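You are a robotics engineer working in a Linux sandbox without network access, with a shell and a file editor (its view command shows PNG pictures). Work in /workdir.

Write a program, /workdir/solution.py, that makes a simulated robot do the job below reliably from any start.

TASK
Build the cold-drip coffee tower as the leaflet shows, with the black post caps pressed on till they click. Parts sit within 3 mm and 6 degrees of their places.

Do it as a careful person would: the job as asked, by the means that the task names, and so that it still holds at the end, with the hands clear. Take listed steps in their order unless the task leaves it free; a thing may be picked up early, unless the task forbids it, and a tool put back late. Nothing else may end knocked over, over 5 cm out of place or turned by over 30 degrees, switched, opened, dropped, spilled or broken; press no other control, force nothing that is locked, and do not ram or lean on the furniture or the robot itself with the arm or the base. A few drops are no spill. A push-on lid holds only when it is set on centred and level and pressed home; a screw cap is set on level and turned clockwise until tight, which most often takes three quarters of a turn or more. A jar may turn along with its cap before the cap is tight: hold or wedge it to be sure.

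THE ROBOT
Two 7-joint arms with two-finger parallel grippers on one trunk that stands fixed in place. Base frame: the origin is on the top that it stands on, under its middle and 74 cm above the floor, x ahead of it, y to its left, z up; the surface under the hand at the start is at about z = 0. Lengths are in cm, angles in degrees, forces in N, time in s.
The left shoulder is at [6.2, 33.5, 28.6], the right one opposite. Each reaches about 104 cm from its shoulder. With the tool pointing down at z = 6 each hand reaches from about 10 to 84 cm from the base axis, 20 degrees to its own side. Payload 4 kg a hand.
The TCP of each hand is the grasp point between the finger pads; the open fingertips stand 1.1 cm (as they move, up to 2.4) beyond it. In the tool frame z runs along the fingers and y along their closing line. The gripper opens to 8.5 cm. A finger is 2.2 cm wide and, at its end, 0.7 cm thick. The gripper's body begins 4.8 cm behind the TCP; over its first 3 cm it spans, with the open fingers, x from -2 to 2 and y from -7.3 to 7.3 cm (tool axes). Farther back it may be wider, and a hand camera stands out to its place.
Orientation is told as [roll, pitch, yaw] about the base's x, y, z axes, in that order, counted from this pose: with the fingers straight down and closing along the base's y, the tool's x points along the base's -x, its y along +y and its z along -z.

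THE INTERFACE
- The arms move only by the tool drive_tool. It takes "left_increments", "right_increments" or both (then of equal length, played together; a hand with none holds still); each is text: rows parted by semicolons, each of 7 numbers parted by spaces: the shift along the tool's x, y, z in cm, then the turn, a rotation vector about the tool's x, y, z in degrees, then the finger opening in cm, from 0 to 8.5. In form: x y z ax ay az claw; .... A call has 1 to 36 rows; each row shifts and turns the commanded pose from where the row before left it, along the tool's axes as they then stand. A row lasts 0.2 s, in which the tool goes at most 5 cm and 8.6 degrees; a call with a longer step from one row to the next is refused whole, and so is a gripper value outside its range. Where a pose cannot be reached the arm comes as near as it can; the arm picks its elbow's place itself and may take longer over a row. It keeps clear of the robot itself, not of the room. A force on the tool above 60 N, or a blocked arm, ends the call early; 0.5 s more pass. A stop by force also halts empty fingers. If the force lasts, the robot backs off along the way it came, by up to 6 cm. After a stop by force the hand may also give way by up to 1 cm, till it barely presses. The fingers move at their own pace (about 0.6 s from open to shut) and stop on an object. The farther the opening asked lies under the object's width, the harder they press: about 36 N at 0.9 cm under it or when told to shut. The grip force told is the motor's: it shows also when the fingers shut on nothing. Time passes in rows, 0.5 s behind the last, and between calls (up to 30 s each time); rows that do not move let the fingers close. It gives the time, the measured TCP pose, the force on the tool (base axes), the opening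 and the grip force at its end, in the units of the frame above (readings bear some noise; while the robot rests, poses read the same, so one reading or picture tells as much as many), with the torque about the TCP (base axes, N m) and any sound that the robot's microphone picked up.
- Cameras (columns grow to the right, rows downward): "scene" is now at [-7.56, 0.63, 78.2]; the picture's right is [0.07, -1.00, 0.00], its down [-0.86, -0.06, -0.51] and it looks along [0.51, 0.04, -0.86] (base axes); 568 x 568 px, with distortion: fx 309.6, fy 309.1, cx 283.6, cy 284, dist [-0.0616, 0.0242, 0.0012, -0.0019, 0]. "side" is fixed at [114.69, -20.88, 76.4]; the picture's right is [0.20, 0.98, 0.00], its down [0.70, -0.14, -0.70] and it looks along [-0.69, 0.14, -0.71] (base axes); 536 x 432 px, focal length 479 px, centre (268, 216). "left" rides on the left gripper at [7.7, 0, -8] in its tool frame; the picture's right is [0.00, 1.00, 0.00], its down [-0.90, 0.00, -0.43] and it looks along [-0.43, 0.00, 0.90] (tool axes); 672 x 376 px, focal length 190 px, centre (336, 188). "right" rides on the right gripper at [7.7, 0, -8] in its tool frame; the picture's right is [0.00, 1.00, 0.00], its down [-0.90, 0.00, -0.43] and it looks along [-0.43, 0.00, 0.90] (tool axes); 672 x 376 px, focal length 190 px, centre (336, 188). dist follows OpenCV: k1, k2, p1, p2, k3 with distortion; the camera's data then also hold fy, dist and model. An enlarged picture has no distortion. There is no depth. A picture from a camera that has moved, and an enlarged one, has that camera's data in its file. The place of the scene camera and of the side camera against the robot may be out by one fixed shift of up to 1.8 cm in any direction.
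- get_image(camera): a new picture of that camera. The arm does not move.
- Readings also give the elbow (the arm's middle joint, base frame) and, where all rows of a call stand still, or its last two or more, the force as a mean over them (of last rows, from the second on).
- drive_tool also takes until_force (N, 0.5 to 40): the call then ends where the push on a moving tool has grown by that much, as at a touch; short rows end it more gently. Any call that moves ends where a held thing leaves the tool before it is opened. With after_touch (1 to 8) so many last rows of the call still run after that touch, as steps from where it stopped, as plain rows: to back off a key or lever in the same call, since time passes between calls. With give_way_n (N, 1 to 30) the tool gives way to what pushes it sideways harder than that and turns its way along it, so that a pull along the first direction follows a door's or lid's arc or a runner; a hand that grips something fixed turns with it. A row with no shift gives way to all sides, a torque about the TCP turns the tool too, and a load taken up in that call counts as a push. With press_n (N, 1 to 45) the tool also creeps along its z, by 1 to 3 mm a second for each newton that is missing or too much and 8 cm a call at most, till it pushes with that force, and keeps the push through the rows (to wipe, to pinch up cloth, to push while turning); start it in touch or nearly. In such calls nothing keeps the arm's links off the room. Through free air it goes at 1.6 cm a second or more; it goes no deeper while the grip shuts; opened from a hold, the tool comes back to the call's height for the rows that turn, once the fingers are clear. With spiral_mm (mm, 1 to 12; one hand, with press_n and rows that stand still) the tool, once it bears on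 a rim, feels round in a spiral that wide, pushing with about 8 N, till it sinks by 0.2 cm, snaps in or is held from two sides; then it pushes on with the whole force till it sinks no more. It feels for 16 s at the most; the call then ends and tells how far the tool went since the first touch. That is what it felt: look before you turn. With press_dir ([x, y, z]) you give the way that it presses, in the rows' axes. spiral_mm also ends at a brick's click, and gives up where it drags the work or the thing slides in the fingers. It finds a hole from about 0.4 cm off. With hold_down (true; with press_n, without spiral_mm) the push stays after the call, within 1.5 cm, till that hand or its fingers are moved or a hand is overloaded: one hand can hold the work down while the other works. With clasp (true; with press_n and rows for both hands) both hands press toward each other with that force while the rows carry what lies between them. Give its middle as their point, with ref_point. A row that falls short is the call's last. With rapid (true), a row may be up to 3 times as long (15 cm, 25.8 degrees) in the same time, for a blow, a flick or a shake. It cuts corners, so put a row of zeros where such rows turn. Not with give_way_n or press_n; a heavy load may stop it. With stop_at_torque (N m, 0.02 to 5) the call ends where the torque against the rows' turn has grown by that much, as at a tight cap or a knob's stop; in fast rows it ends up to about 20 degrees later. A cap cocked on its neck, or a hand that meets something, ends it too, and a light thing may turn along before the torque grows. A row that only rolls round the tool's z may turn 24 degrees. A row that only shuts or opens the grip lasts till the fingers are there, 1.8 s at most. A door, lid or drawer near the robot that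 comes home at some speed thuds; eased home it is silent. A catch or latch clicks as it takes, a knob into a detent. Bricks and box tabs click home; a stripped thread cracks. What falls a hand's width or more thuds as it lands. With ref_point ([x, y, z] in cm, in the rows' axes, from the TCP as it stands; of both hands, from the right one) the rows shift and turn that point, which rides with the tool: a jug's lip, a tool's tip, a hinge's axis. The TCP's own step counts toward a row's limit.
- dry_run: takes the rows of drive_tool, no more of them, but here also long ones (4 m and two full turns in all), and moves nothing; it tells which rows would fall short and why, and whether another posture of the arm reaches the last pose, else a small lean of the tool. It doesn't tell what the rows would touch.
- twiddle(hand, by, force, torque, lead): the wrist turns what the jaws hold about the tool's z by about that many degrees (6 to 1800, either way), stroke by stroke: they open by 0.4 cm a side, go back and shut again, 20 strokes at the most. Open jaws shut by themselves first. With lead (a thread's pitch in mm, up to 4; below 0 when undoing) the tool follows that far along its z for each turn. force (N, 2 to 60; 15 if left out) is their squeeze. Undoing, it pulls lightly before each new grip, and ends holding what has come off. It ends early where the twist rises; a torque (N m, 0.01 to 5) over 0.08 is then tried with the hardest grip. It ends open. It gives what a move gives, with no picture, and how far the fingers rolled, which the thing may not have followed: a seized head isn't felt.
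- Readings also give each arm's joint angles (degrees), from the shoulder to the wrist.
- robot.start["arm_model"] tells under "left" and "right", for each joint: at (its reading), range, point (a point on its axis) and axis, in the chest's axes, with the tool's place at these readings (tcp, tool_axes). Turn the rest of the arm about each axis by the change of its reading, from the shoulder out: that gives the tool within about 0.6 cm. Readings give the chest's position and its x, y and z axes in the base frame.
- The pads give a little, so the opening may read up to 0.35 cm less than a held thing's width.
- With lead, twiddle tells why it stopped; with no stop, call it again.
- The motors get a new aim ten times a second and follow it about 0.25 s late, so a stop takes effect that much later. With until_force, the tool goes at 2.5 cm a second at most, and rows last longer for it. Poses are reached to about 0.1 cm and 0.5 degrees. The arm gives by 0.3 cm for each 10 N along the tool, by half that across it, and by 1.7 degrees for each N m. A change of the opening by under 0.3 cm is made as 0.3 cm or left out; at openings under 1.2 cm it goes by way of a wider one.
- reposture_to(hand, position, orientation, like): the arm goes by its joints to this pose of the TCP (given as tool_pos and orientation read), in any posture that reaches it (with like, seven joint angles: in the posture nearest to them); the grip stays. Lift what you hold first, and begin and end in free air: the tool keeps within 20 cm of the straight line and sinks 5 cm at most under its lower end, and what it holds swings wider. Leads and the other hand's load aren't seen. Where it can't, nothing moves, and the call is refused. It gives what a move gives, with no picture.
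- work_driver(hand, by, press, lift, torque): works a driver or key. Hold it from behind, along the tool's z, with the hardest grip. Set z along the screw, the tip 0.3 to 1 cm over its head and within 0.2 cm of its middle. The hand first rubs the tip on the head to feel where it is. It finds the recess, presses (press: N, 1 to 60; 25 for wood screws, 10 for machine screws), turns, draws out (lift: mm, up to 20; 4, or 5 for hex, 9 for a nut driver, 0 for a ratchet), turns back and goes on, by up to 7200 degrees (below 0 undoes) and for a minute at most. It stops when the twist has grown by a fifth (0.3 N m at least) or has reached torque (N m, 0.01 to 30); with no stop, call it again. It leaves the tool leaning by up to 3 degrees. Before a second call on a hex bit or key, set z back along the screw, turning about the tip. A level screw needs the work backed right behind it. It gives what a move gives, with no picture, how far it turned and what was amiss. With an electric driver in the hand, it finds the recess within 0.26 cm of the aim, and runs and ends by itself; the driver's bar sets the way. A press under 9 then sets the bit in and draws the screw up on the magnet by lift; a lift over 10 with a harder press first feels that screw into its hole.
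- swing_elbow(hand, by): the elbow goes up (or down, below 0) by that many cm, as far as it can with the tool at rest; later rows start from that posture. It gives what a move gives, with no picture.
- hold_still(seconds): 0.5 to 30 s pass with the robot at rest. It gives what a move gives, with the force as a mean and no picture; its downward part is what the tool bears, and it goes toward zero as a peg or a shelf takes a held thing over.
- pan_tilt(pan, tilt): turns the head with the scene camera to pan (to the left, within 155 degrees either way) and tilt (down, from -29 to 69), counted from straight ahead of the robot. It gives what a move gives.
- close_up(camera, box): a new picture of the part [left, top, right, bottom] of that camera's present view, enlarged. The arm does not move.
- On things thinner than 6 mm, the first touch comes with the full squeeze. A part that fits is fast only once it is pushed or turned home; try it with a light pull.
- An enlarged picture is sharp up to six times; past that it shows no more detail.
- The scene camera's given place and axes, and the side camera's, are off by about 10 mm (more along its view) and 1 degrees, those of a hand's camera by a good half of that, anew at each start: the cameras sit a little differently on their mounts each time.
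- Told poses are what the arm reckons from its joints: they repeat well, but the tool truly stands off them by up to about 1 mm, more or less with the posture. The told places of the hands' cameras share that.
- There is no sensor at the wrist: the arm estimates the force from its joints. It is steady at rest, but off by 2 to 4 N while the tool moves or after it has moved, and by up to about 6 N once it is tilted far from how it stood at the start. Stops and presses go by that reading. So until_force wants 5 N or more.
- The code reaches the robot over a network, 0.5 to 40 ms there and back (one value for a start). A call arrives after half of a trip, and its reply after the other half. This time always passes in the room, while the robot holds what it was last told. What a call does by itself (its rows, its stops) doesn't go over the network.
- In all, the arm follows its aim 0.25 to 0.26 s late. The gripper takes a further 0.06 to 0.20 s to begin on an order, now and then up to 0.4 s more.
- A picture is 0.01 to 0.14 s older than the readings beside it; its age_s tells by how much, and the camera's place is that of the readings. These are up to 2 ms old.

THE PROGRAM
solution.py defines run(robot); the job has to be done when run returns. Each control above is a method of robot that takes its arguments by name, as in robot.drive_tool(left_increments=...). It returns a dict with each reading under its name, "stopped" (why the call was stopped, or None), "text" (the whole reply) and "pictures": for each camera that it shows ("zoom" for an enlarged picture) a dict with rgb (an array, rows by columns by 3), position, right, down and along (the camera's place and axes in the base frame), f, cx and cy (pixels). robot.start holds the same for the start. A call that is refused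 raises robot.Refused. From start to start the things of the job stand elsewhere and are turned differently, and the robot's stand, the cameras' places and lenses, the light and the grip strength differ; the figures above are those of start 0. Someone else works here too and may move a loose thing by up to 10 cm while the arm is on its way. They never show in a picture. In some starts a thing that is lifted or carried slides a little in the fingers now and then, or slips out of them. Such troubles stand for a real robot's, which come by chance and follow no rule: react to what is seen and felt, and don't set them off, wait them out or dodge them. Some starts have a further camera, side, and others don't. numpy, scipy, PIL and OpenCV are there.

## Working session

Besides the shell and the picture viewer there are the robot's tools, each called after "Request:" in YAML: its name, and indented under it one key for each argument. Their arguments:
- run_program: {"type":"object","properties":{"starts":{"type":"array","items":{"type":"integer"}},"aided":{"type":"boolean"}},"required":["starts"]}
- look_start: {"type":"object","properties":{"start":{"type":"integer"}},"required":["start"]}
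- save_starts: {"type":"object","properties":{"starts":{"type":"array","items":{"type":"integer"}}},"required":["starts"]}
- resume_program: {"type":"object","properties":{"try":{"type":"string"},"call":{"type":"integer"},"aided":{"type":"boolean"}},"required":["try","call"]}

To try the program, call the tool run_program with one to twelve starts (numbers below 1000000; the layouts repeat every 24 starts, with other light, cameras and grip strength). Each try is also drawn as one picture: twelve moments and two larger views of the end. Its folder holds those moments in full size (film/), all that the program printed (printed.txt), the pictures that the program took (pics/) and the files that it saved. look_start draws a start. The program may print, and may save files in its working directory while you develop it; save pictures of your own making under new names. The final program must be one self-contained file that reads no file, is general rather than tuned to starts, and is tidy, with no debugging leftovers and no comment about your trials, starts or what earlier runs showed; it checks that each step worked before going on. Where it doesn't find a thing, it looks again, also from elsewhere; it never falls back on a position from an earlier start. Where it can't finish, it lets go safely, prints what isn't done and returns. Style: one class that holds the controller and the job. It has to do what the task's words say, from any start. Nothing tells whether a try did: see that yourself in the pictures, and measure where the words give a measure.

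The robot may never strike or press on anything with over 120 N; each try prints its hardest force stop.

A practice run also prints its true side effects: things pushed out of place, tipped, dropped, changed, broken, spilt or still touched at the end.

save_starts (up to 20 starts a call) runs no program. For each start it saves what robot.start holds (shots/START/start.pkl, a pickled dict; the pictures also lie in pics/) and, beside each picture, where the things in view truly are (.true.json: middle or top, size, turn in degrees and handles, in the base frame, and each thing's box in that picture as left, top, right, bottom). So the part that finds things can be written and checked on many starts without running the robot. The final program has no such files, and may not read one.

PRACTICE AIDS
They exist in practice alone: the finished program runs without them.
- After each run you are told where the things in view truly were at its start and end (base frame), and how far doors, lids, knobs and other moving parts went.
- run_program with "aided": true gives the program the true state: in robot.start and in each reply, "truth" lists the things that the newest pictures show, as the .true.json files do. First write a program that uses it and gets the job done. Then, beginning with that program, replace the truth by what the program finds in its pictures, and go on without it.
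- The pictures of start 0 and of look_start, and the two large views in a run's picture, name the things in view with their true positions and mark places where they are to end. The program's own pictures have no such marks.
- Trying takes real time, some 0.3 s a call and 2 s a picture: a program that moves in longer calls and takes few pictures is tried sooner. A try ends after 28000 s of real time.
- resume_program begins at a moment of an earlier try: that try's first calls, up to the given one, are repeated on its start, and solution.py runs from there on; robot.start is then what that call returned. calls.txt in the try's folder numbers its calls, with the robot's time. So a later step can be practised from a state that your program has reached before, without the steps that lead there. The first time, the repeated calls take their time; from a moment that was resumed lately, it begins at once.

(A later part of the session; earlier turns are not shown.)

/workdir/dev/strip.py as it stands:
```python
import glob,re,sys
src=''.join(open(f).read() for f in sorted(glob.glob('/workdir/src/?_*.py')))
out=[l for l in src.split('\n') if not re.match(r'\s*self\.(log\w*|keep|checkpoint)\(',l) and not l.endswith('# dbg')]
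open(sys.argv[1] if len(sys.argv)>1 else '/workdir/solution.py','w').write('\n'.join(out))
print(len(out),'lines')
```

Request:
run_program:
  starts: [124,125,126,127,128,129,130]
  aided: true

```text
start 124: the program ran to its end; ended at 885 s after 692 calls; force stops 0; side effects: none; picture: runs/037_start124/film.png
truly, at the start (base frame, cm): coffee tower base middle [45.9, -8.0, 1.3], turned 114.0 degrees; walnut post middle [44.5, -46.0, 7.8], turned 90.0 degrees; brass post middle [38.0, -43.3, 6.6], turned 90.0 degrees; walnut post middle [44.5, -40.5, 7.8], turned 90.0 degrees; brass post middle [38.0, -37.8, 6.6], turned 90.0 degrees; walnut post middle [44.5, -35.0, 7.8], turned 90.0 degrees; brass post middle [38.0, -32.3, 6.6], turned 90.0 degrees; walnut shelf middle [56.8, -40.9, 2.5], turned 90.0 degrees; maple shelf middle [54.2, -30.5, 2.5], turned 150.0 degrees; coffee carafe middle [54.7, 16.5, 5.2], turned -88.0 degrees; brewing cup middle [47.0, 27.3, 5.0], turned 86.0 degrees; steel filter middle [39.4, 18.7, 4.8], turned 88.0 degrees; brass dripper middle [58.4, 26.0, 3.5], turned 86.0 degrees; water funnel middle [50.6, 37.0, 5.6], turned -101.0 degrees; funnel lid middle [66.4, 34.8, 2.5], turned -67.0 degrees; post cap middle [45.0, -29.0, 2.3], turned 0.0 degrees
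truly, at the end (base frame, cm): coffee tower base middle [45.9, -8.0, 1.3], turned 114.0 degrees; walnut post middle [39.9, -10.6, 7.5], turned 178.0 degrees; brass post middle [46.6, -1.4, 18.7], turned 148.0 degrees; walnut post middle [51.2, -11.8, 7.5], turned 170.0 degrees; brass post middle [39.9, -10.6, 18.7], turned 171.0 degrees; walnut post middle [46.6, -1.4, 7.5], turned 132.0 degrees; brass post middle [51.3, -11.8, 18.7], turned 115.0 degrees; walnut shelf middle [44.4, -8.7, 12.2], turned 114.0 degrees; maple shelf middle [47.3, -8.9, 23.2], turned -126.0 degrees; coffee carafe middle [45.9, -8.0, 6.2], turned -120.0 degrees; brewing cup middle [46.0, -8.0, 14.9], turned 11.0 degrees; steel filter middle [46.0, -7.9, 16.7], turned 71.0 degrees; brass dripper middle [45.9, -7.9, 23.3], turned 17.0 degrees; water funnel middle [46.0, -7.9, 28.4], turned -150.0 degrees; funnel lid middle [45.9, -8.0, 33.6], turned -100.0 degrees; post cap middle [46.6, -1.4, 24.8], turned 78.0 degrees
Setback at the brass dripper: the brass dripper is not in the fingers
The tower is built.
built 17 real 1504 s

start 125: the program ran to its end; ended at 821 s after 614 calls; force stops 0; side effects: none; picture: runs/037_start125/film.png
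truly, at the start (base frame, cm): coffee tower base middle [43.2, -7.3, 1.3], turned 88.0 degrees; walnut post middle [44.5, -46.0, 7.8], turned 90.0 degrees; brass post middle [38.0, -43.3, 6.6], turned 90.0 degrees; walnut post middle [44.5, -40.5, 7.8], turned 90.0 degrees; brass post middle [38.0, -37.8, 6.6], turned 90.0 degrees; walnut post middle [44.5, -35.0, 7.8], turned 90.0 degrees; brass post middle [38.0, -32.3, 6.6], turned 90.0 degrees; walnut shelf middle [56.8, -40.9, 2.5], turned 90.0 degrees; maple shelf middle [54.2, -30.5, 2.5], turned 150.0 degrees; coffee carafe middle [38.8, 9.4, 4.6], turned 89.0 degrees; brewing cup middle [47.0, 25.5, 5.0], turned 90.0 degrees; steel filter middle [54.1, 23.4, 4.8], turned 154.0 degrees; brass dripper middle [39.6, 17.7, 3.2], turned -10.0 degrees; water funnel middle [45.0, 44.0, 4.4], turned 23.0 degrees; funnel lid middle [58.2, 36.7, 2.8], turned 67.0 degrees; post cap middle [45.0, -29.0, 2.3], turned 0.0 degrees
truly, at the end (base frame, cm): coffee tower base middle [43.2, -7.3, 1.3], turned 88.0 degrees; walnut post middle [36.6, -7.2, 7.5], turned -167.0 degrees; brass post middle [46.6, -1.7, 18.7], turned -166.0 degrees; walnut post middle [46.3, -13.1, 7.5], turned -174.0 degrees; brass post middle [36.6, -7.1, 18.7], turned -163.0 degrees; walnut post middle [46.6, -1.7, 7.5], turned 143.0 degrees; brass post middle [46.3, -13.1, 18.7], turned 119.0 degrees; walnut shelf middle [41.5, -7.3, 12.2], turned 88.0 degrees; maple shelf middle [44.0, -8.7, 23.2], turned -152.0 degrees; coffee carafe middle [43.1, -7.3, 6.2], turned 104.0 degrees; brewing cup middle [43.3, -7.3, 14.9], turned 59.0 degrees; steel filter middle [43.2, -7.4, 16.7], turned 118.0 degrees; brass dripper middle [43.2, -7.3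, 23.3], turned -11.0 degrees; water funnel middle [43.2, -7.3, 28.4], turned -50.0 degrees; funnel lid middle [43.2, -7.4, 33.6], turned 31.0 degrees; post cap middle [46.6, -1.7, 24.8], turned -63.0 degrees
The tower is built.
built 17 real 1690 s

start 126: the program ran to its end; ended at 936 s after 715 calls; force stops 0; side effects: none; picture: runs/037_start126/film.png
truly, at the start (base frame, cm): coffee tower base middle [46.4, -4.4, 1.3], turned 90.0 degrees; walnut post middle [44.5, -46.0, 7.8], turned 90.0 degrees; brass post middle [38.0, -43.3, 6.6], turned 90.0 degrees; walnut post middle [44.5, -40.5, 7.8], turned 90.0 degrees; brass post middle [38.0, -37.8, 6.6], turned 90.0 degrees; walnut post middle [44.5, -35.0, 7.8], turned 90.0 degrees; brass post middle [38.0, -32.3, 6.6], turned 90.0 degrees; walnut shelf middle [56.8, -40.9, 2.5], turned 90.0 degrees; maple shelf middle [54.2, -30.5, 2.5], turned 150.0 degrees; coffee carafe middle [37.5, 9.0, 4.5], turned 179.0 degrees; brewing cup middle [48.3, 25.1, 5.0], turned 85.0 degrees; steel filter middle [58.4, 8.5, 4.2], turned -50.0 degrees; brass dripper middle [59.8, 0.3, 2.0], turned 13.0 degrees; water funnel middle [47.4, 44.4, 2.9], turned 172.0 degrees; funnel lid middle [61.2, 35.8, 2.8], turned -35.0 degrees; post cap middle [45.0, -29.0, 2.3], turned 0.0 degrees
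truly, at the end (base frame, cm): coffee tower base middle [46.4, -4.4, 1.3], turned 90.0 degrees; walnut post middle [39.8, -4.4, 7.5], turned -166.0 degrees; brass post middle [49.7, -10.1, 18.7], turned 133.0 degrees; walnut post middle [49.7, -10.1, 7.5], turned 149.0 degrees; brass post middle [49.8, 1.3, 18.7], turned -166.0 degrees; walnut post middle [49.7, 1.3, 7.5], turned 149.0 degrees; brass post middle [39.9, -4.4, 18.7], turned 146.0 degrees; walnut shelf middle [44.7, -4.5, 12.2], turned 90.0 degrees; maple shelf middle [47.3, -5.8, 23.2], turned -150.0 degrees; coffee carafe middle [46.4, -4.4, 6.2], turned -177.0 degrees; brewing cup middle [46.4, -4.4, 14.9], turned 59.0 degrees; steel filter middle [46.4, -4.5, 16.7], turned -49.0 degrees; brass dripper middle [46.4, -4.5, 23.3], turned 13.0 degrees; water funnel middle [46.4, -4.5, 28.4], turned 12.0 degrees; funnel lid middle [46.5, -4.4, 33.6], turned -73.0 degrees; post cap middle [39.9, -4.4, 24.8], turned -59.0 degrees
Setback at the walnut shelf: the walnut shelf is not in the fingers
The tower is built.
built 17 real 1708 s

start 127: the program ran to its end; ended at 904 s after 704 calls; force stops 0; side effects: none; picture: runs/037_start127/film.png
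truly, at the start (base frame, cm): coffee tower base middle [39.7, -0.9, 1.3], turned 93.0 degrees; walnut post middle [39.5, -41.0, 7.8], turned 90.0 degrees; brass post middle [33.0, -38.3, 6.6], turned 90.0 degrees; walnut post middle [39.5, -35.5, 7.8], turned 90.0 degrees; brass post middle [33.0, -32.8, 6.6], turned 90.0 degrees; walnut post middle [39.5, -30.0, 7.8], turned 90.0 degrees; brass post middle [33.0, -27.3, 6.6], turned 90.0 degrees; walnut shelf middle [51.8, -35.9, 2.5], turned 90.0 degrees; maple shelf middle [49.2, -25.5, 2.5], turned 150.0 degrees; coffee carafe middle [36.0, 19.4, 5.2], turned -31.0 degrees; brewing cup middle [44.1, 29.7, 5.0], turned 88.0 degrees; steel filter middle [52.5, 23.4, 4.8], turned 69.0 degrees; brass dripper middle [37.6, 29.9, 3.2], turned 91.0 degrees; water funnel middle [46.2, 49.0, 4.4], turned 10.0 degrees; funnel lid middle [57.7, 11.8, 1.6], turned 47.0 degrees; post cap middle [40.0, -24.0, 2.3], turned 0.0 degrees
truly, at the end (base frame, cm): coffee tower base middle [39.7, -0.9, 1.3], turned 93.0 degrees; walnut post middle [33.2, -1.3, 7.5], turned -170.0 degrees; brass post middle [33.2, -1.3, 18.7], turned -154.0 degrees; walnut post middle [43.4, -6.5, 7.5], turned 172.0 degrees; brass post middle [43.4, -6.5, 18.7], turned 126.0 degrees; walnut post middle [42.7, 4.9, 7.5], turned 121.0 degrees; brass post middle [42.7, 4.9, 18.7], turned 71.0 degrees; walnut shelf middle [38.1, -1.0, 12.2], turned 93.0 degrees; maple shelf middle [40.6, -2.3, 23.2], turned -147.0 degrees; coffee carafe middle [39.7, -0.9, 6.2], turned -50.0 degrees; brewing cup middle [39.8, -1.0, 14.9], turned 58.0 degrees; steel filter middle [39.8, -1.1, 16.7], turned 37.0 degrees; brass dripper middle [39.7, -0.8, 23.3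], turned 75.0 degrees; water funnel middle [39.8, -0.9, 28.4], turned -61.0 degrees; funnel lid middle [39.8, -1.0, 33.6], turned 31.0 degrees; post cap middle [33.2, -1.3, 24.8], turned 4.0 degrees
Setback at the brewing cup: the brewing cup has been moved
The tower is built.
built 17 real 1442 s

start 128: the program ran to its end; ended at 840 s after 641 calls; force stops 0; side effects: none; picture: runs/037_start128/film.png
truly, at the start (base frame, cm): coffee tower base middle [44.3, 6.2, 1.3], turned 93.0 degrees; walnut post middle [44.4, -36.2, 7.8], turned 89.0 degrees; brass post middle [38.0, -33.4, 6.6], turned 89.0 degrees; walnut post middle [44.5, -30.7, 7.8], turned 89.0 degrees; brass post middle [38.1, -27.9, 6.6], turned 89.0 degrees; walnut post middle [44.6, -25.2, 7.8], turned 89.0 degrees; brass post middle [38.2, -22.4, 6.6], turned 89.0 degrees; walnut shelf middle [56.9, -31.4, 2.5], turned 89.0 degrees; maple shelf middle [54.4, -20.9, 2.5], turned 149.0 degrees; coffee carafe middle [36.6, 22.2, 5.2], turned -47.0 degrees; brewing cup middle [47.3, 35.0, 5.0], turned 87.0 degrees; steel filter middle [57.7, 21.9, 4.8], turned -139.0 degrees; brass dripper middle [54.9, 30.1, 3.2], turned -53.0 degrees; water funnel middle [56.2, 46.0, 5.6], turned 158.0 degrees; funnel lid middle [66.7, 41.1, 2.4], turned 31.0 degrees; post cap middle [45.2, -19.2, 2.3], turned -1.0 degrees
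truly, at the end (base frame, cm): coffee tower base middle [44.4, 6.2, 1.3], turned 93.0 degrees; walnut post middle [37.7, 5.9, 7.5], turned -157.0 degrees; brass post middle [48.0, 0.7, 18.7], turned 141.0 degrees; walnut post middle [47.3, 12.1, 7.5], turned 127.0 degrees; brass post middle [37.8, 5.9, 18.7], turned 76.0 degrees; walnut post middle [47.9, 0.7, 7.5], turned 58.0 degrees; brass post middle [47.4, 12.1, 18.7], turned 69.0 degrees; walnut shelf middle [42.7, 6.1, 12.2], turned 93.0 degrees; maple shelf middle [45.3, 4.9, 23.2], turned -147.0 degrees; coffee carafe middle [44.3, 6.2, 6.2], turned -55.0 degrees; brewing cup middle [44.4, 6.2, 14.9], turned 58.0 degrees; steel filter middle [44.5, 6.3, 16.7], turned -150.0 degrees; brass dripper middle [44.4, 6.2, 23.3], turned -85.0 degrees; water funnel middle [44.4, 6.2, 28.4], turned 120.0 degrees; funnel lid middle [44.3, 6.2, 33.6], turned -12.0 degrees; post cap middle [37.8, 5.9, 24.8], turned -17.0 degrees
The tower is built.
built 17 real 1313 s

start 129: the program ran to its end; ended at 870 s after 700 calls; force stops 0; side effects: none; picture: runs/037_start129/film.png
truly, at the start (base frame, cm): coffee tower base middle [44.8, -7.2, 1.3], turned 94.0 degrees; walnut post middle [44.9, -47.0, 7.8], turned 92.0 degrees; brass post middle [38.3, -44.6, 6.6], turned 92.0 degrees; walnut post middle [44.7, -41.6, 7.8], turned 92.0 degrees; brass post middle [38.1, -39.1, 6.6], turned 92.0 degrees; walnut post middle [44.5, -36.1, 7.8], turned 92.0 degrees; brass post middle [37.9, -33.6, 6.6], turned 92.0 degrees; walnut shelf middle [57.0, -41.6, 2.5], turned 92.0 degrees; maple shelf middle [54.0, -31.3, 2.5], turned 152.0 degrees; coffee carafe middle [41.5, 18.2, 5.2],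 turned 6.0 degrees; brewing cup middle [48.3, 27.8, 5.0], turned 93.0 degrees; steel filter middle [56.0, 8.5, 3.6], turned -28.0 degrees; brass dripper middle [53.4, 28.3, 2.6], turned 77.0 degrees; water funnel middle [65.9, 20.2, 5.6], turned -76.0 degrees; funnel lid middle [64.2, 36.7, 2.8], turned 72.0 degrees; post cap middle [44.8, -30.0, 2.3], turned 2.0 degrees
truly, at the end (base frame, cm): coffee tower base middle [44.8, -7.2, 1.3], turned 94.0 degrees; walnut post middle [38.2, -7.6, 7.5], turned 174.0 degrees; brass post middle [47.7, -1.2, 18.7], turned -171.0 degrees; walnut post middle [48.5, -12.6, 7.5], turned 138.0 degrees; brass post middle [38.2, -7.7, 18.7], turned -161.0 degrees; walnut post middle [47.6, -1.2, 7.5], turned 141.0 degrees; brass post middle [48.5, -12.6, 18.7], turned 106.0 degrees; walnut shelf middle [43.1, -7.3, 12.2], turned 94.0 degrees; maple shelf middle [45.8, -8.5, 23.2], turned -146.0 degrees; coffee carafe middle [44.8, -7.1, 6.2], turned -17.0 degrees; brewing cup middle [44.8, -7.2, 14.9], turned 58.0 degrees; steel filter middle [44.7, -7.1, 16.7], turned -83.0 degrees; brass dripper middle [44.9, -7.2, 23.3], turned 124.0 degrees; water funnel middle [44.9, -7.2, 28.4], turned -102.0 degrees; funnel lid middle [44.9, -7.2, 33.6], turned 54.0 degrees; post cap middle [48.5, -12.6, 24.8], turned 18.0 degrees
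Setback at the brass post: stopped in row 4 (right hand): the held thing left the tool; the commanded pose is now the measured one
The tower is built.
built 17 real 1451 s

start 130: the program ran to its end; ended at 893 s after 690 calls; force stops 0; side effects: none; picture: runs/037_start130/film.png
truly, at the start (base frame, cm): coffee tower base middle [43.1, -2.1, 1.3], turned 113.0 degrees; walnut post middle [44.5, -41.0, 7.8], turned 90.0 degrees; brass post middle [38.0, -38.3, 6.6], turned 90.0 degrees; walnut post middle [44.5, -35.5, 7.8], turned 90.0 degrees; brass post middle [38.0, -32.8, 6.6], turned 90.0 degrees; walnut post middle [44.5, -30.0, 7.8], turned 90.0 degrees; brass post middle [38.0, -27.3, 6.6], turned 90.0 degrees; walnut shelf middle [56.8, -35.9, 2.5], turned 90.0 degrees; maple shelf middle [54.2, -25.5, 2.5], turned 150.0 degrees; coffee carafe middle [46.6, 23.1, 5.2], turned -173.0 degrees; brewing cup middle [46.0, 32.7, 5.0], turned 86.0 degrees; steel filter middle [54.9, 18.7, 4.8], turned -33.0 degrees; brass dripper middle [37.5, 21.8, 3.2], turned 121.0 degrees; water funnel middle [36.2, 37.4, 5.6], turned 135.0 degrees; funnel lid middle [60.9, 48.4, 1.6], turned 117.0 degrees; post cap middle [45.0, -24.0, 2.3], turned 0.0 degrees
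truly, at the end (base frame, cm): coffee tower base middle [43.1, -2.1, 1.3], turned 113.0 degrees; walnut post middle [37.0, -4.7, 7.5], turned -160.0 degrees; brass post middle [37.1, -4.7, 18.7], turned -172.0 degrees; walnut post middle [44.0, 4.4, 7.5], turned 138.0 degrees; brass post middle [48.4, -6.2, 18.7], turned 128.0 degrees; walnut post middle [48.4, -6.1, 7.5], turned 49.0 degrees; brass post middle [44.1, 4.5, 18.7], turned 90.0 degrees; walnut shelf middle [41.7, -2.8, 12.2], turned 113.0 degrees; maple shelf middle [44.5, -3.1, 23.2], turned -128.0 degrees; coffee carafe middle [43.1, -2.0, 6.2], turned 154.0 degrees; brewing cup middle [43.2, -2.1, 14.9], turned 46.0 degrees; steel filter middle [43.2, -2.1, 16.7], turned -60.0 degrees; brass dripper middle [43.2, -2.1, 23.3], turned 75.0 degrees; water funnel middle [43.2, -2.2, 28.4], turned 80.0 degrees; funnel lid middle [43.2, -2.1, 33.6], turned 61.0 degrees; post cap middle [44.1, 4.5, 24.8], turned 53.0 degrees
Setback at the walnut shelf: stopped in row 16 (right hand): the held thing left the tool; the commanded pose is now the measured one
The tower is built.
built 17 real 1708 s
```

```bash
cd /workdir; python3 dev/strip.py; python3 - <<'EOF'
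import ast,re
s=open('/workdir/solution.py').read(); t=ast.parse(s)
print('long',[i for i,l in enumerate(s.split('\n'),1) if len(l)>120])
print('dbg',re.findall(r'.*(?:describe\(|self\.log|self\.keep|checkpoint|truth|open\().*',s))
print('classes',[n.name for n in ast.walk(t) if isinstance(n,ast.ClassDef)])
names=[n.name for n in ast.walk(t) if isinstance(n,ast.FunctionDef)]
top=[x.id for n in t.body if isinstance(n,ast.Assign) for y in n.targets for x in ast.walk(y) if isinstance(x,ast.Name)]
print('unused',[n for n in names+top if len(re.findall(r'\b'+n+r'\b',s))<2])
EOF
python3 -m pyflakes solution.py 2>&1 | head; sed -n 1,345p solution.py
```

```text
1848 lines
long []
dbg []
classes ['TowerBuilder']
unused ['run', '__init__']
python3.13: No module named pyflakes
"""Build the cold-drip coffee tower that the leaflet shows.

Every part is found by matching its edges in the hand cameras' pictures, which
are first calibrated on the tower's base. A part is measured again in the
fingers, lowered onto its seat by touch, and checked there before the next one.
Lengths are in cm, angles in degrees, forces in N; a pose is a 4 x 4 matrix.
"""
from collections import Counter, namedtuple
from types import SimpleNamespace as Record

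import cv2
import numpy as np
from numpy.lib.stride_tricks import sliding_window_view
from scipy.spatial import Delaunay, cKDTree
from scipy.spatial.transform import Rotation


# ------------------------------------------------------------------ geometry

X, Y, Z = np.eye(3)
FINGERS_DOWN = np.diag([-1.0, 1.0, -1.0])


def unit(v):
    v = np.asarray(v, float)
    return v / np.maximum(np.linalg.norm(v, axis=-1, keepdims=True), 1e-9)


def dot(a, b):
    return np.sum(a * b, -1)


def turn(vector):
    """Rotation matrix of a rotation vector in degrees."""
    return cv2.Rodrigues(np.radians(np.asarray(vector, float)))[0]


def turn_of(rotation):
    """Rotation vector in degrees of a rotation matrix."""
    return Rotation.from_matrix(rotation).as_rotvec(degrees=True)


def angle_between(a, b):
    return np.degrees(np.arccos(np.clip(dot(unit(a), unit(b)), -1, 1)))


def turn_onto(a, b):
    """The shortest rotation that takes direction a to direction b."""
    axis = np.cross(a, b)
    return turn(unit(axis if np.any(axis) else np.cross(a, X + 2 * Y)) * angle_between(a, b))


def bearing(v):
    return np.degrees(np.arctan2(v[1], v[0]))


def heading(degrees):
    return turn(Z * degrees) @ X


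def wrap(degrees):
    return (degrees + 180) % 360 - 180


def frame(position=(0, 0, 0), rotation=np.eye(3)):
    pose = np.eye(4)
    pose[:3, :3], pose[:3, 3] = rotation, position
    return pose


def shifted(pose, shift):
    return frame(pose[:3, 3] + shift, pose[:3, :3])


def place(pose, points):
    return np.asarray(points, float) @ pose[:3, :3].T + pose[:3, 3]


def inverse(pose):
    return frame(-pose[:3, :3].T @ pose[:3, 3], pose[:3, :3].T)


def standing(pose, yaw=0):
    """The pose set upright on the table, and turned by a further yaw."""
    return frame(pose[:3, 3] * (1, 1, 0), turn(Z * (bearing(pose[:3, 0]) + yaw)))


def tilt_of(pose):
    return round(angle_between(pose[:3, 2], Z))


def is_upright(pose):
    return pose[2, 2] > 0.98


def among(thing, things):
    return any(thing is other for other in things)


def grid(*axes):
    return np.stack(np.meshgrid(*axes, indexing="ij"), -1).reshape(-1, len(axes))


def span(half, step):
    return np.arange(-np.floor(half / step), np.floor(half / step) + 1) * step


def arc(radius, height, centre=(0, 0), start=0, sweep=360, gap=0.35):
    """Points on a level circle, each with its tangent."""
    count = max(int(np.radians(sweep) * radius / gap), int(sweep / 24), 2)
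    a = np.radians(start + sweep * (np.arange(count) + 0.5) / count)
    cos, sin = np.cos(a), np.sin(a)
    return np.c_[centre[0] + radius * cos, centre[1] + radius * sin, height + 0 * a, -sin, cos, 0 * a]


def line(start, end, gap=0.35):
    """Points on a straight edge, each with its tangent."""
    start, way = np.asarray(start, float), np.subtract(end, start)
    count = max(1, round(np.linalg.norm(way) / gap))
    points = start + ((np.arange(count) + 0.5) / count)[:, None] * way
    return np.c_[points, np.tile(unit(way), (count, 1))]


def repeated(edges, times):
    """Edges repeated evenly round the z axis."""
    edges = np.vstack(edges)
    return np.vstack([(edges.reshape(-1, 3) @ turn(Z * 360 * k / times).T).reshape(-1, 6)
                      for k in range(times)])


# ------------------------------------------------------------ the kit's parts
#
# A shape holds a part's edges for matching, its skin for keeping clear of it,
# the tint of its core (a hue is told by its warmth and its yellowness) and its
# handles: the point between the pads, the width there, how far the fingertips
# may go past that point, and the room that the open fingers leave on each side.

SECTION_CELL = 0.02
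POST_CIRCLE = 6.6
POST_PLACES = [POST_CIRCLE * heading(a) for a in (0, 120, 240)]
SHELF_NOTCH = 3.55
PAD_HALF_WIDTH = 1.1
TRAY_TOP, BASE_TOP = 1.2, 2.2
SEATED = 0.3
Tint = namedtuple("Tint", "hue spread brightest", defaults=[255])
WALNUT = Tint((0.34, -0.01), (0.25, 0.08))
MAPLE = Tint((0.27, 0.15), (0.25, 0.09))
BRASS = Tint((0.3, 0.27), (0.35, 0.13))
BLUE = Tint((-0.25, 0.02), (0.2, 0.1))
STEEL = Tint((0.03, 0.02), (0.2, 0.09))
BLACK = Tint((0.03, 0.02), (0.2, 0.09), 52)
CLEAR = Tint((0, 0.04), (0.4, 0.2))


def tipping(profile, section):
    """For each whole degree of tilt at which a turned part is let go, the tilt at which it comes to rest."""
    rows, columns = np.nonzero(section)
    weight_at, tilts = np.average(rows, weights=columns) * SECTION_CELL, np.radians(np.arange(181))[:, None]
    lift = ((weight_at - profile[:, 1]) * np.cos(tilts) + profile[:, 0] * np.sin(tilts)).max(1)
    rests = np.array([max(tilt - 4, 0) + lift[max(tilt - 4, 0):tilt + 5].argmin() for tilt in range(181)])
    for _ in range(6):
        rests = rests[rests]
    return rests


def turned(name, tint, outer, inner=(), bands=(), glass=False, handles=(), gap=0.35):
    """A part of revolution from its (radius, height) profile, foot first.

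    inner goes on from the top down into a hollow, and bands are circles where
    only the colour changes. A handle is given as (height, width, bite).
    """
    profile = np.array([(0, 0), *outer, *inner], float)
    profile = np.vstack([profile, (0, profile[-1, 1])])
    ways = unit(np.diff(profile, axis=0))
    normals = np.c_[ways[:, 1], -ways[:, 0]]
    rings, faces, creased = [], [], []
    corners = [(*profile[k + 1], normals[k], normals[k + 1]) for k in range(len(ways) - 1)]
    for radius, height, below, above in corners + [(*band, (1, 0), (1, 0)) for band in bands]:
        ring = arc(radius, height, gap=gap)
        outward = unit(ring[:, :3] * (1, 1, 0))
        rings.append(ring)
        faces.append(np.stack([n[0] * outward + n[1] * Z for n in (below, above)], 1))
        creased += [(radius, height) in bands or angle_between(below, above) > 42] * len(ring)
    sides = [(line((*profile[k], 0), (*profile[k + 1], 0), gap), normals[k]) for k in range(1, len(outer))]
    flanks = [(*point[:2], *normal) for points, normal in sides if normal[0] > 0.3 for point in points]
    section = np.zeros((800, 200), np.uint8)
    cv2.fillPoly(section, [np.round(profile / SECTION_CELL).astype(np.int32)], 1)
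    radius, height = profile.max(0)
    stations = [*outer, *(point[:2] for points, _ in sides for point in points[1::2])]
    skin = np.vstack([arc(r, h, gap=0.7)[:, :3] for r, h in stations])
    core = skin[np.hypot(*skin[:, :2].T) > 0.6 * radius]
    core = core.mean(0) + (core - core.mean(0))[::len(core) // 60 + 1] * (0.8, 0.8, 0.95)
    return Record(name=name, tint=tint, edges=np.vstack(rings), faces=np.vstack(faces),
                  creased=np.array(creased), flanks=np.array(flanks), glass=glass,
                  section=cv2.erode(section, np.ones((3, 3), np.uint8)), skin=skin, core=core,
                  radius=radius, height=height, middle=Z * height / 2, folds=0, rises=(0, 0.6),
                  tips_to=tipping(profile, section),
                  handles=[Record(point=Z * at, width=width, bite=bite, room=1.0) for at, width, bite in handles],
                  templates={}, grips=[])


def board(name, tint, edges, face, core, folds=1, rises=(0,), handles=()):
    """A part that is known by the edges on its one face; face is points all over it."""
    skin = np.vstack([face, edges[::2, :3]])
    return Record(name=name, tint=tint, edges=edges, flanks=None, core=np.array(core),
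                  skin=np.vstack([skin, edges[::2, :3] * (1, 1, 0)]),
                  radius=np.hypot(*skin[:, :2].T).max(), height=skin[:, 2].max(),
                  middle=Z * skin[:, 2].max() / 2, folds=folds, rises=rises, tips_to=np.zeros(181, int),
                  handles=handles, templates={}, grips=[])


def base_plate():
    rim = repeated([line((9, -7, 2.2), (9, 7, 2.2), 0.7), arc(2, 2.2, (7, 7), 0, 90, 0.7)], 4)
    holes = [arc(0.56, 2.2, centre, gap=0.12) for centre in POST_PLACES]
    return board("base", WALNUT, np.vstack([rim, arc(3.9, 2.6), arc(3.58, 2.6), *holes]),
                 face=grid(span(8, 1), span(8, 1), [2.2]), core=arc(5.2, 2.2, gap=3)[:, :3],
                 rises=(-1, 0, 1))


def shelf(name, tint, bore):
    """A three-lobed shelf, pinched between its bore and a notch."""
    lobe = [arc(1.35, 1, (POST_CIRCLE, 0), -90, 180), arc(0.57, 1, (POST_CIRCLE, 0))]
    lobe += [line(SHELF_NOTCH * heading(60 * side) + Z, (POST_CIRCLE, 1.35 * side, 1)) for side in (1, -1)]
    face = repeated([line((2.8, 1.8 * t, 1), (6, 0.8 * t, 1), 0.7) for t in (-1, -0.5, 0, 0.5, 1)], 3)[:, :3]
    inner, outer = np.sqrt(bore ** 2 - PAD_HALF_WIDTH ** 2), SHELF_NOTCH + 0.2
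    handle = Record(point=heading(60) * (inner + outer) / 2 + Z / 2, width=outer - inner, bite=0.3,
                    room=min(inner - 0.5, 0.9))
    return board(name, tint, np.vstack([repeated(lobe, 3), arc(bore, 1)]), face, face[::7], 3, (0, 0.8), [handle])


def leaflet():
    """The leaflet on its easel: a ruled sheet that leans back by 30 degrees."""
    def spot(across, up):
        return np.array([-up / 2, across, 0.4 + up * np.sqrt(0.75)])

    edges = [line(spot(-21, up), spot(21, up), 1) for up in (0, 0.9, 9.3, 18, 29.7)]
    edges += [line(spot(across, 0), spot(across, 29.7), 0.5) for across in (-21, 21)]
    sheet = np.array([spot(across, up) for across, up in grid(span(21, 1.5), np.linspace(0, 29.7, 21))])
    return board("leaflet", CLEAR, np.vstack(edges), np.vstack([sheet, sheet[::2] * (1, 1, 0.5)]),
                 core=[spot(across, 9.8) for across in span(18, 3)])


def column(foot, radius, height):
    """Points all over an upright part of the robot itself."""
    return np.vstack([arc(radius, level, foot, gap=1.5)[:, :3] for level in np.arange(0, height, 1.5)])


LEAFLET = leaflet()
BASE = base_plate()
CARAFE = turned(
    "carafe", CLEAR,
    [(3.05, 0), (3.35, 0.35), (3.35, 2.85), (2.14, 5.97), (2.2, 5.97), (2.2, 7.3), (2.3, 7.82)],
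    [(2.1, 7.82)], bands=[(2.2, 7.3), (3.12, 0.37)], glass=True,
    handles=[(6.9, 4.6, 0.9), (1.7, 6.7, 0.9)])
WALNUT_POST = turned(
    "walnut post", WALNUT,
    [(0.35, 0), (0.5, 0.17), (0.5, 1.3), (1, 1.3), (1, 2.5), (0.87, 2.8), (1, 3.1), (1, 8.9),
     (0.87, 9.2), (1, 9.5), (1, 10.7), (0.5, 10.7), (0.5, 12.73), (0.35, 12.9)],
    handles=[(height, 2, 0.9) for height in (8.2, 6.7, 5.2, 3.9, 9.9)])
COLLAR = turned("collar", BLUE, [(1.25, 0), (1.25, 1.3), (0.55, 1.3)])
WALNUT_SHELF = shelf("walnut shelf", WALNUT, 2.15)
CUP = turned(
    "brewing cup", CLEAR, [(1.82, 0), (2.05, 0.25), (2.05, 1.6), (2.71, 1.6), (2.71, 7.6)],
    [(2.41, 7.6), (2.41, 2.02), (1.7, 2.02), (1.7, 0.42)], bands=[(2.73, 6.8)], glass=True,
    handles=[(6.2, 5.5, 1.2), (3.6, 5.5, 1.2)])
FILTER = turned(
    "steel filter", STEEL,
    [(2.1, 0), (2.3, 0.15), (2.3, 0.45), (0.25, 0.45), (0.25, 6.05), (0.62, 6.05), (0.62, 7.1), (0.45, 7.25)],
    handles=[(6.6, 1.25, 0.8), (3.2, 0.5, 0.8)])
BRASS_POST = turned(
    "brass post", BRASS, [(1, 0), (1, 10.1), (0.5, 10.1), (0.5, 11.73), (0.35, 11.9)],
    handles=[(height, 2, 0.9) for height in (7.6, 6.1, 4.6, 9.1, 3.1)])
MAPLE_SHELF = shelf("maple shelf", MAPLE, 1.42)
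CAP = turned(
    "post cap", BLACK, [(0.9, 0), (0.9, 1.3), (0.82, 1.7), (0.6, 1.95), (0.2, 2.1)],
    handles=[(0.9, 1.8, 0.55)], gap=0.17)
DRIPPER = turned(
    "brass dripper", BRASS,
    [(0.2, 0), (0.42, 0.8), (1.15, 1.1), (1.35, 1.4), (1.35, 2.44), (2, 2.44), (2, 3.95)],
    [(1.25, 3.95), (1.25, 2.68)], handles=[(3.3, 4, 0.6), (1.7, 2.7, 0.6)])
FUNNEL = turned(
    "water funnel", BLUE, [(0.95, 0), (1.2, 0.2), (1.2, 1.2), (1.98, 1.2), (2.91, 2.45), (2.91, 8.7)],
    [(2.63, 8.7), (2.63, 2.55), (0.9, 1.45), (0.9, 0)], handles=[(7, 5.85, 1.2), (4.4, 5.85, 1.2)])
LID = turned(
    "funnel lid", WALNUT,
    [(2.35, 0), (2.56, 0.2), (2.56, 0.7), (3, 0.7), (3, 1.2), (2.7, 1.4), (0.7, 1.4), (0.87, 2.85), (0.7, 3.15)],
    bands=[(0.87, 2.85)], handles=[(2.5, 1.75, 0.8), (0.95, 6, 0.6)])


def leaflet_steps(base):
    """The leaflet's steps in their order.

    Each part's foot goes to a spot on the parts of earlier steps, and the last
    depth cm of its way there are inside its seat. It may cover further parts.
    """
    def step(shape, on, spot, depth, over=()):
        steps.append(Record(shape=shape, on=on, spot=spot, depth=depth, covers=[*on, *over],
                            part=None, clicked=False))
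        return steps[-1]

    steps, ground = [], Record(part=base)
    carafe = step(CARAFE, [ground], 2.3 * Z, 0.4)
    walnut = [step(WALNUT_POST, [ground], spot + Z, 1.3) for spot in POST_PLACES]
    lower = step(WALNUT_SHELF, walnut, 10.7 * Z, 2.2, over=[carafe])
    cup = step(CUP, [lower], -0.6 * Z, 1.6)
    sieve = step(FILTER, [cup], 2.02 * Z, 5.6)
    brass = [step(BRASS_POST, [lower], spot + Z, 1.2) for spot in POST_PLACES]
    upper = step(MAPLE_SHELF, brass, 10.1 * Z, 1.8, over=[sieve])
    for spot in POST_PLACES:
        step(CAP, [upper], spot + Z, 0.8)
    dripper = step(DRIPPER, [upper], -1.44 * Z, 2.44)
    funnel = step(FUNNEL, [dripper], 2.75 * Z, 1.2)
    step(LID, [funnel], 8 * Z, 0.7)
    return steps


def seat_of(step):
    """Where a step's part belongs, going by the parts that bear it."""
    spots = np.array([place(under.part.pose, step.spot) for under in step.on])
    if len(spots) == 1:
        return frame(spots[0], step.on[0].part.pose[:3, :3] if step.shape is LID else np.eye(3))
    middle = spots.mean(0)
    way = sum(turn(Z * -120 * k) @ (spot - middle) for k, spot in enumerate(spots))
    return frame(middle, turn(Z * bearing(way)))


def finished_tower(base):
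    """Every part in its ideal place, in the leaflet's order."""
    steps = leaflet_steps(base)
    for step in steps:
        step.part = Record(shape=step.shape, pose=seat_of(step))
    return [step.part for step in steps]


def is_done(step):
    return step.part is not None and (step.clicked or step.shape is not CAP)


def is_home(part, step):
    """Whether a part sits in the step's place."""
    miss = (part.pose - aligned(part.shape, seat_of(step), part.pose))[:3]
    return np.linalg.norm(miss[:, 3]) < SEATED and np.linalg.norm(miss[:, :3], 2) < np.radians(4)


# -------------------------------------------------------------- edge matching
```

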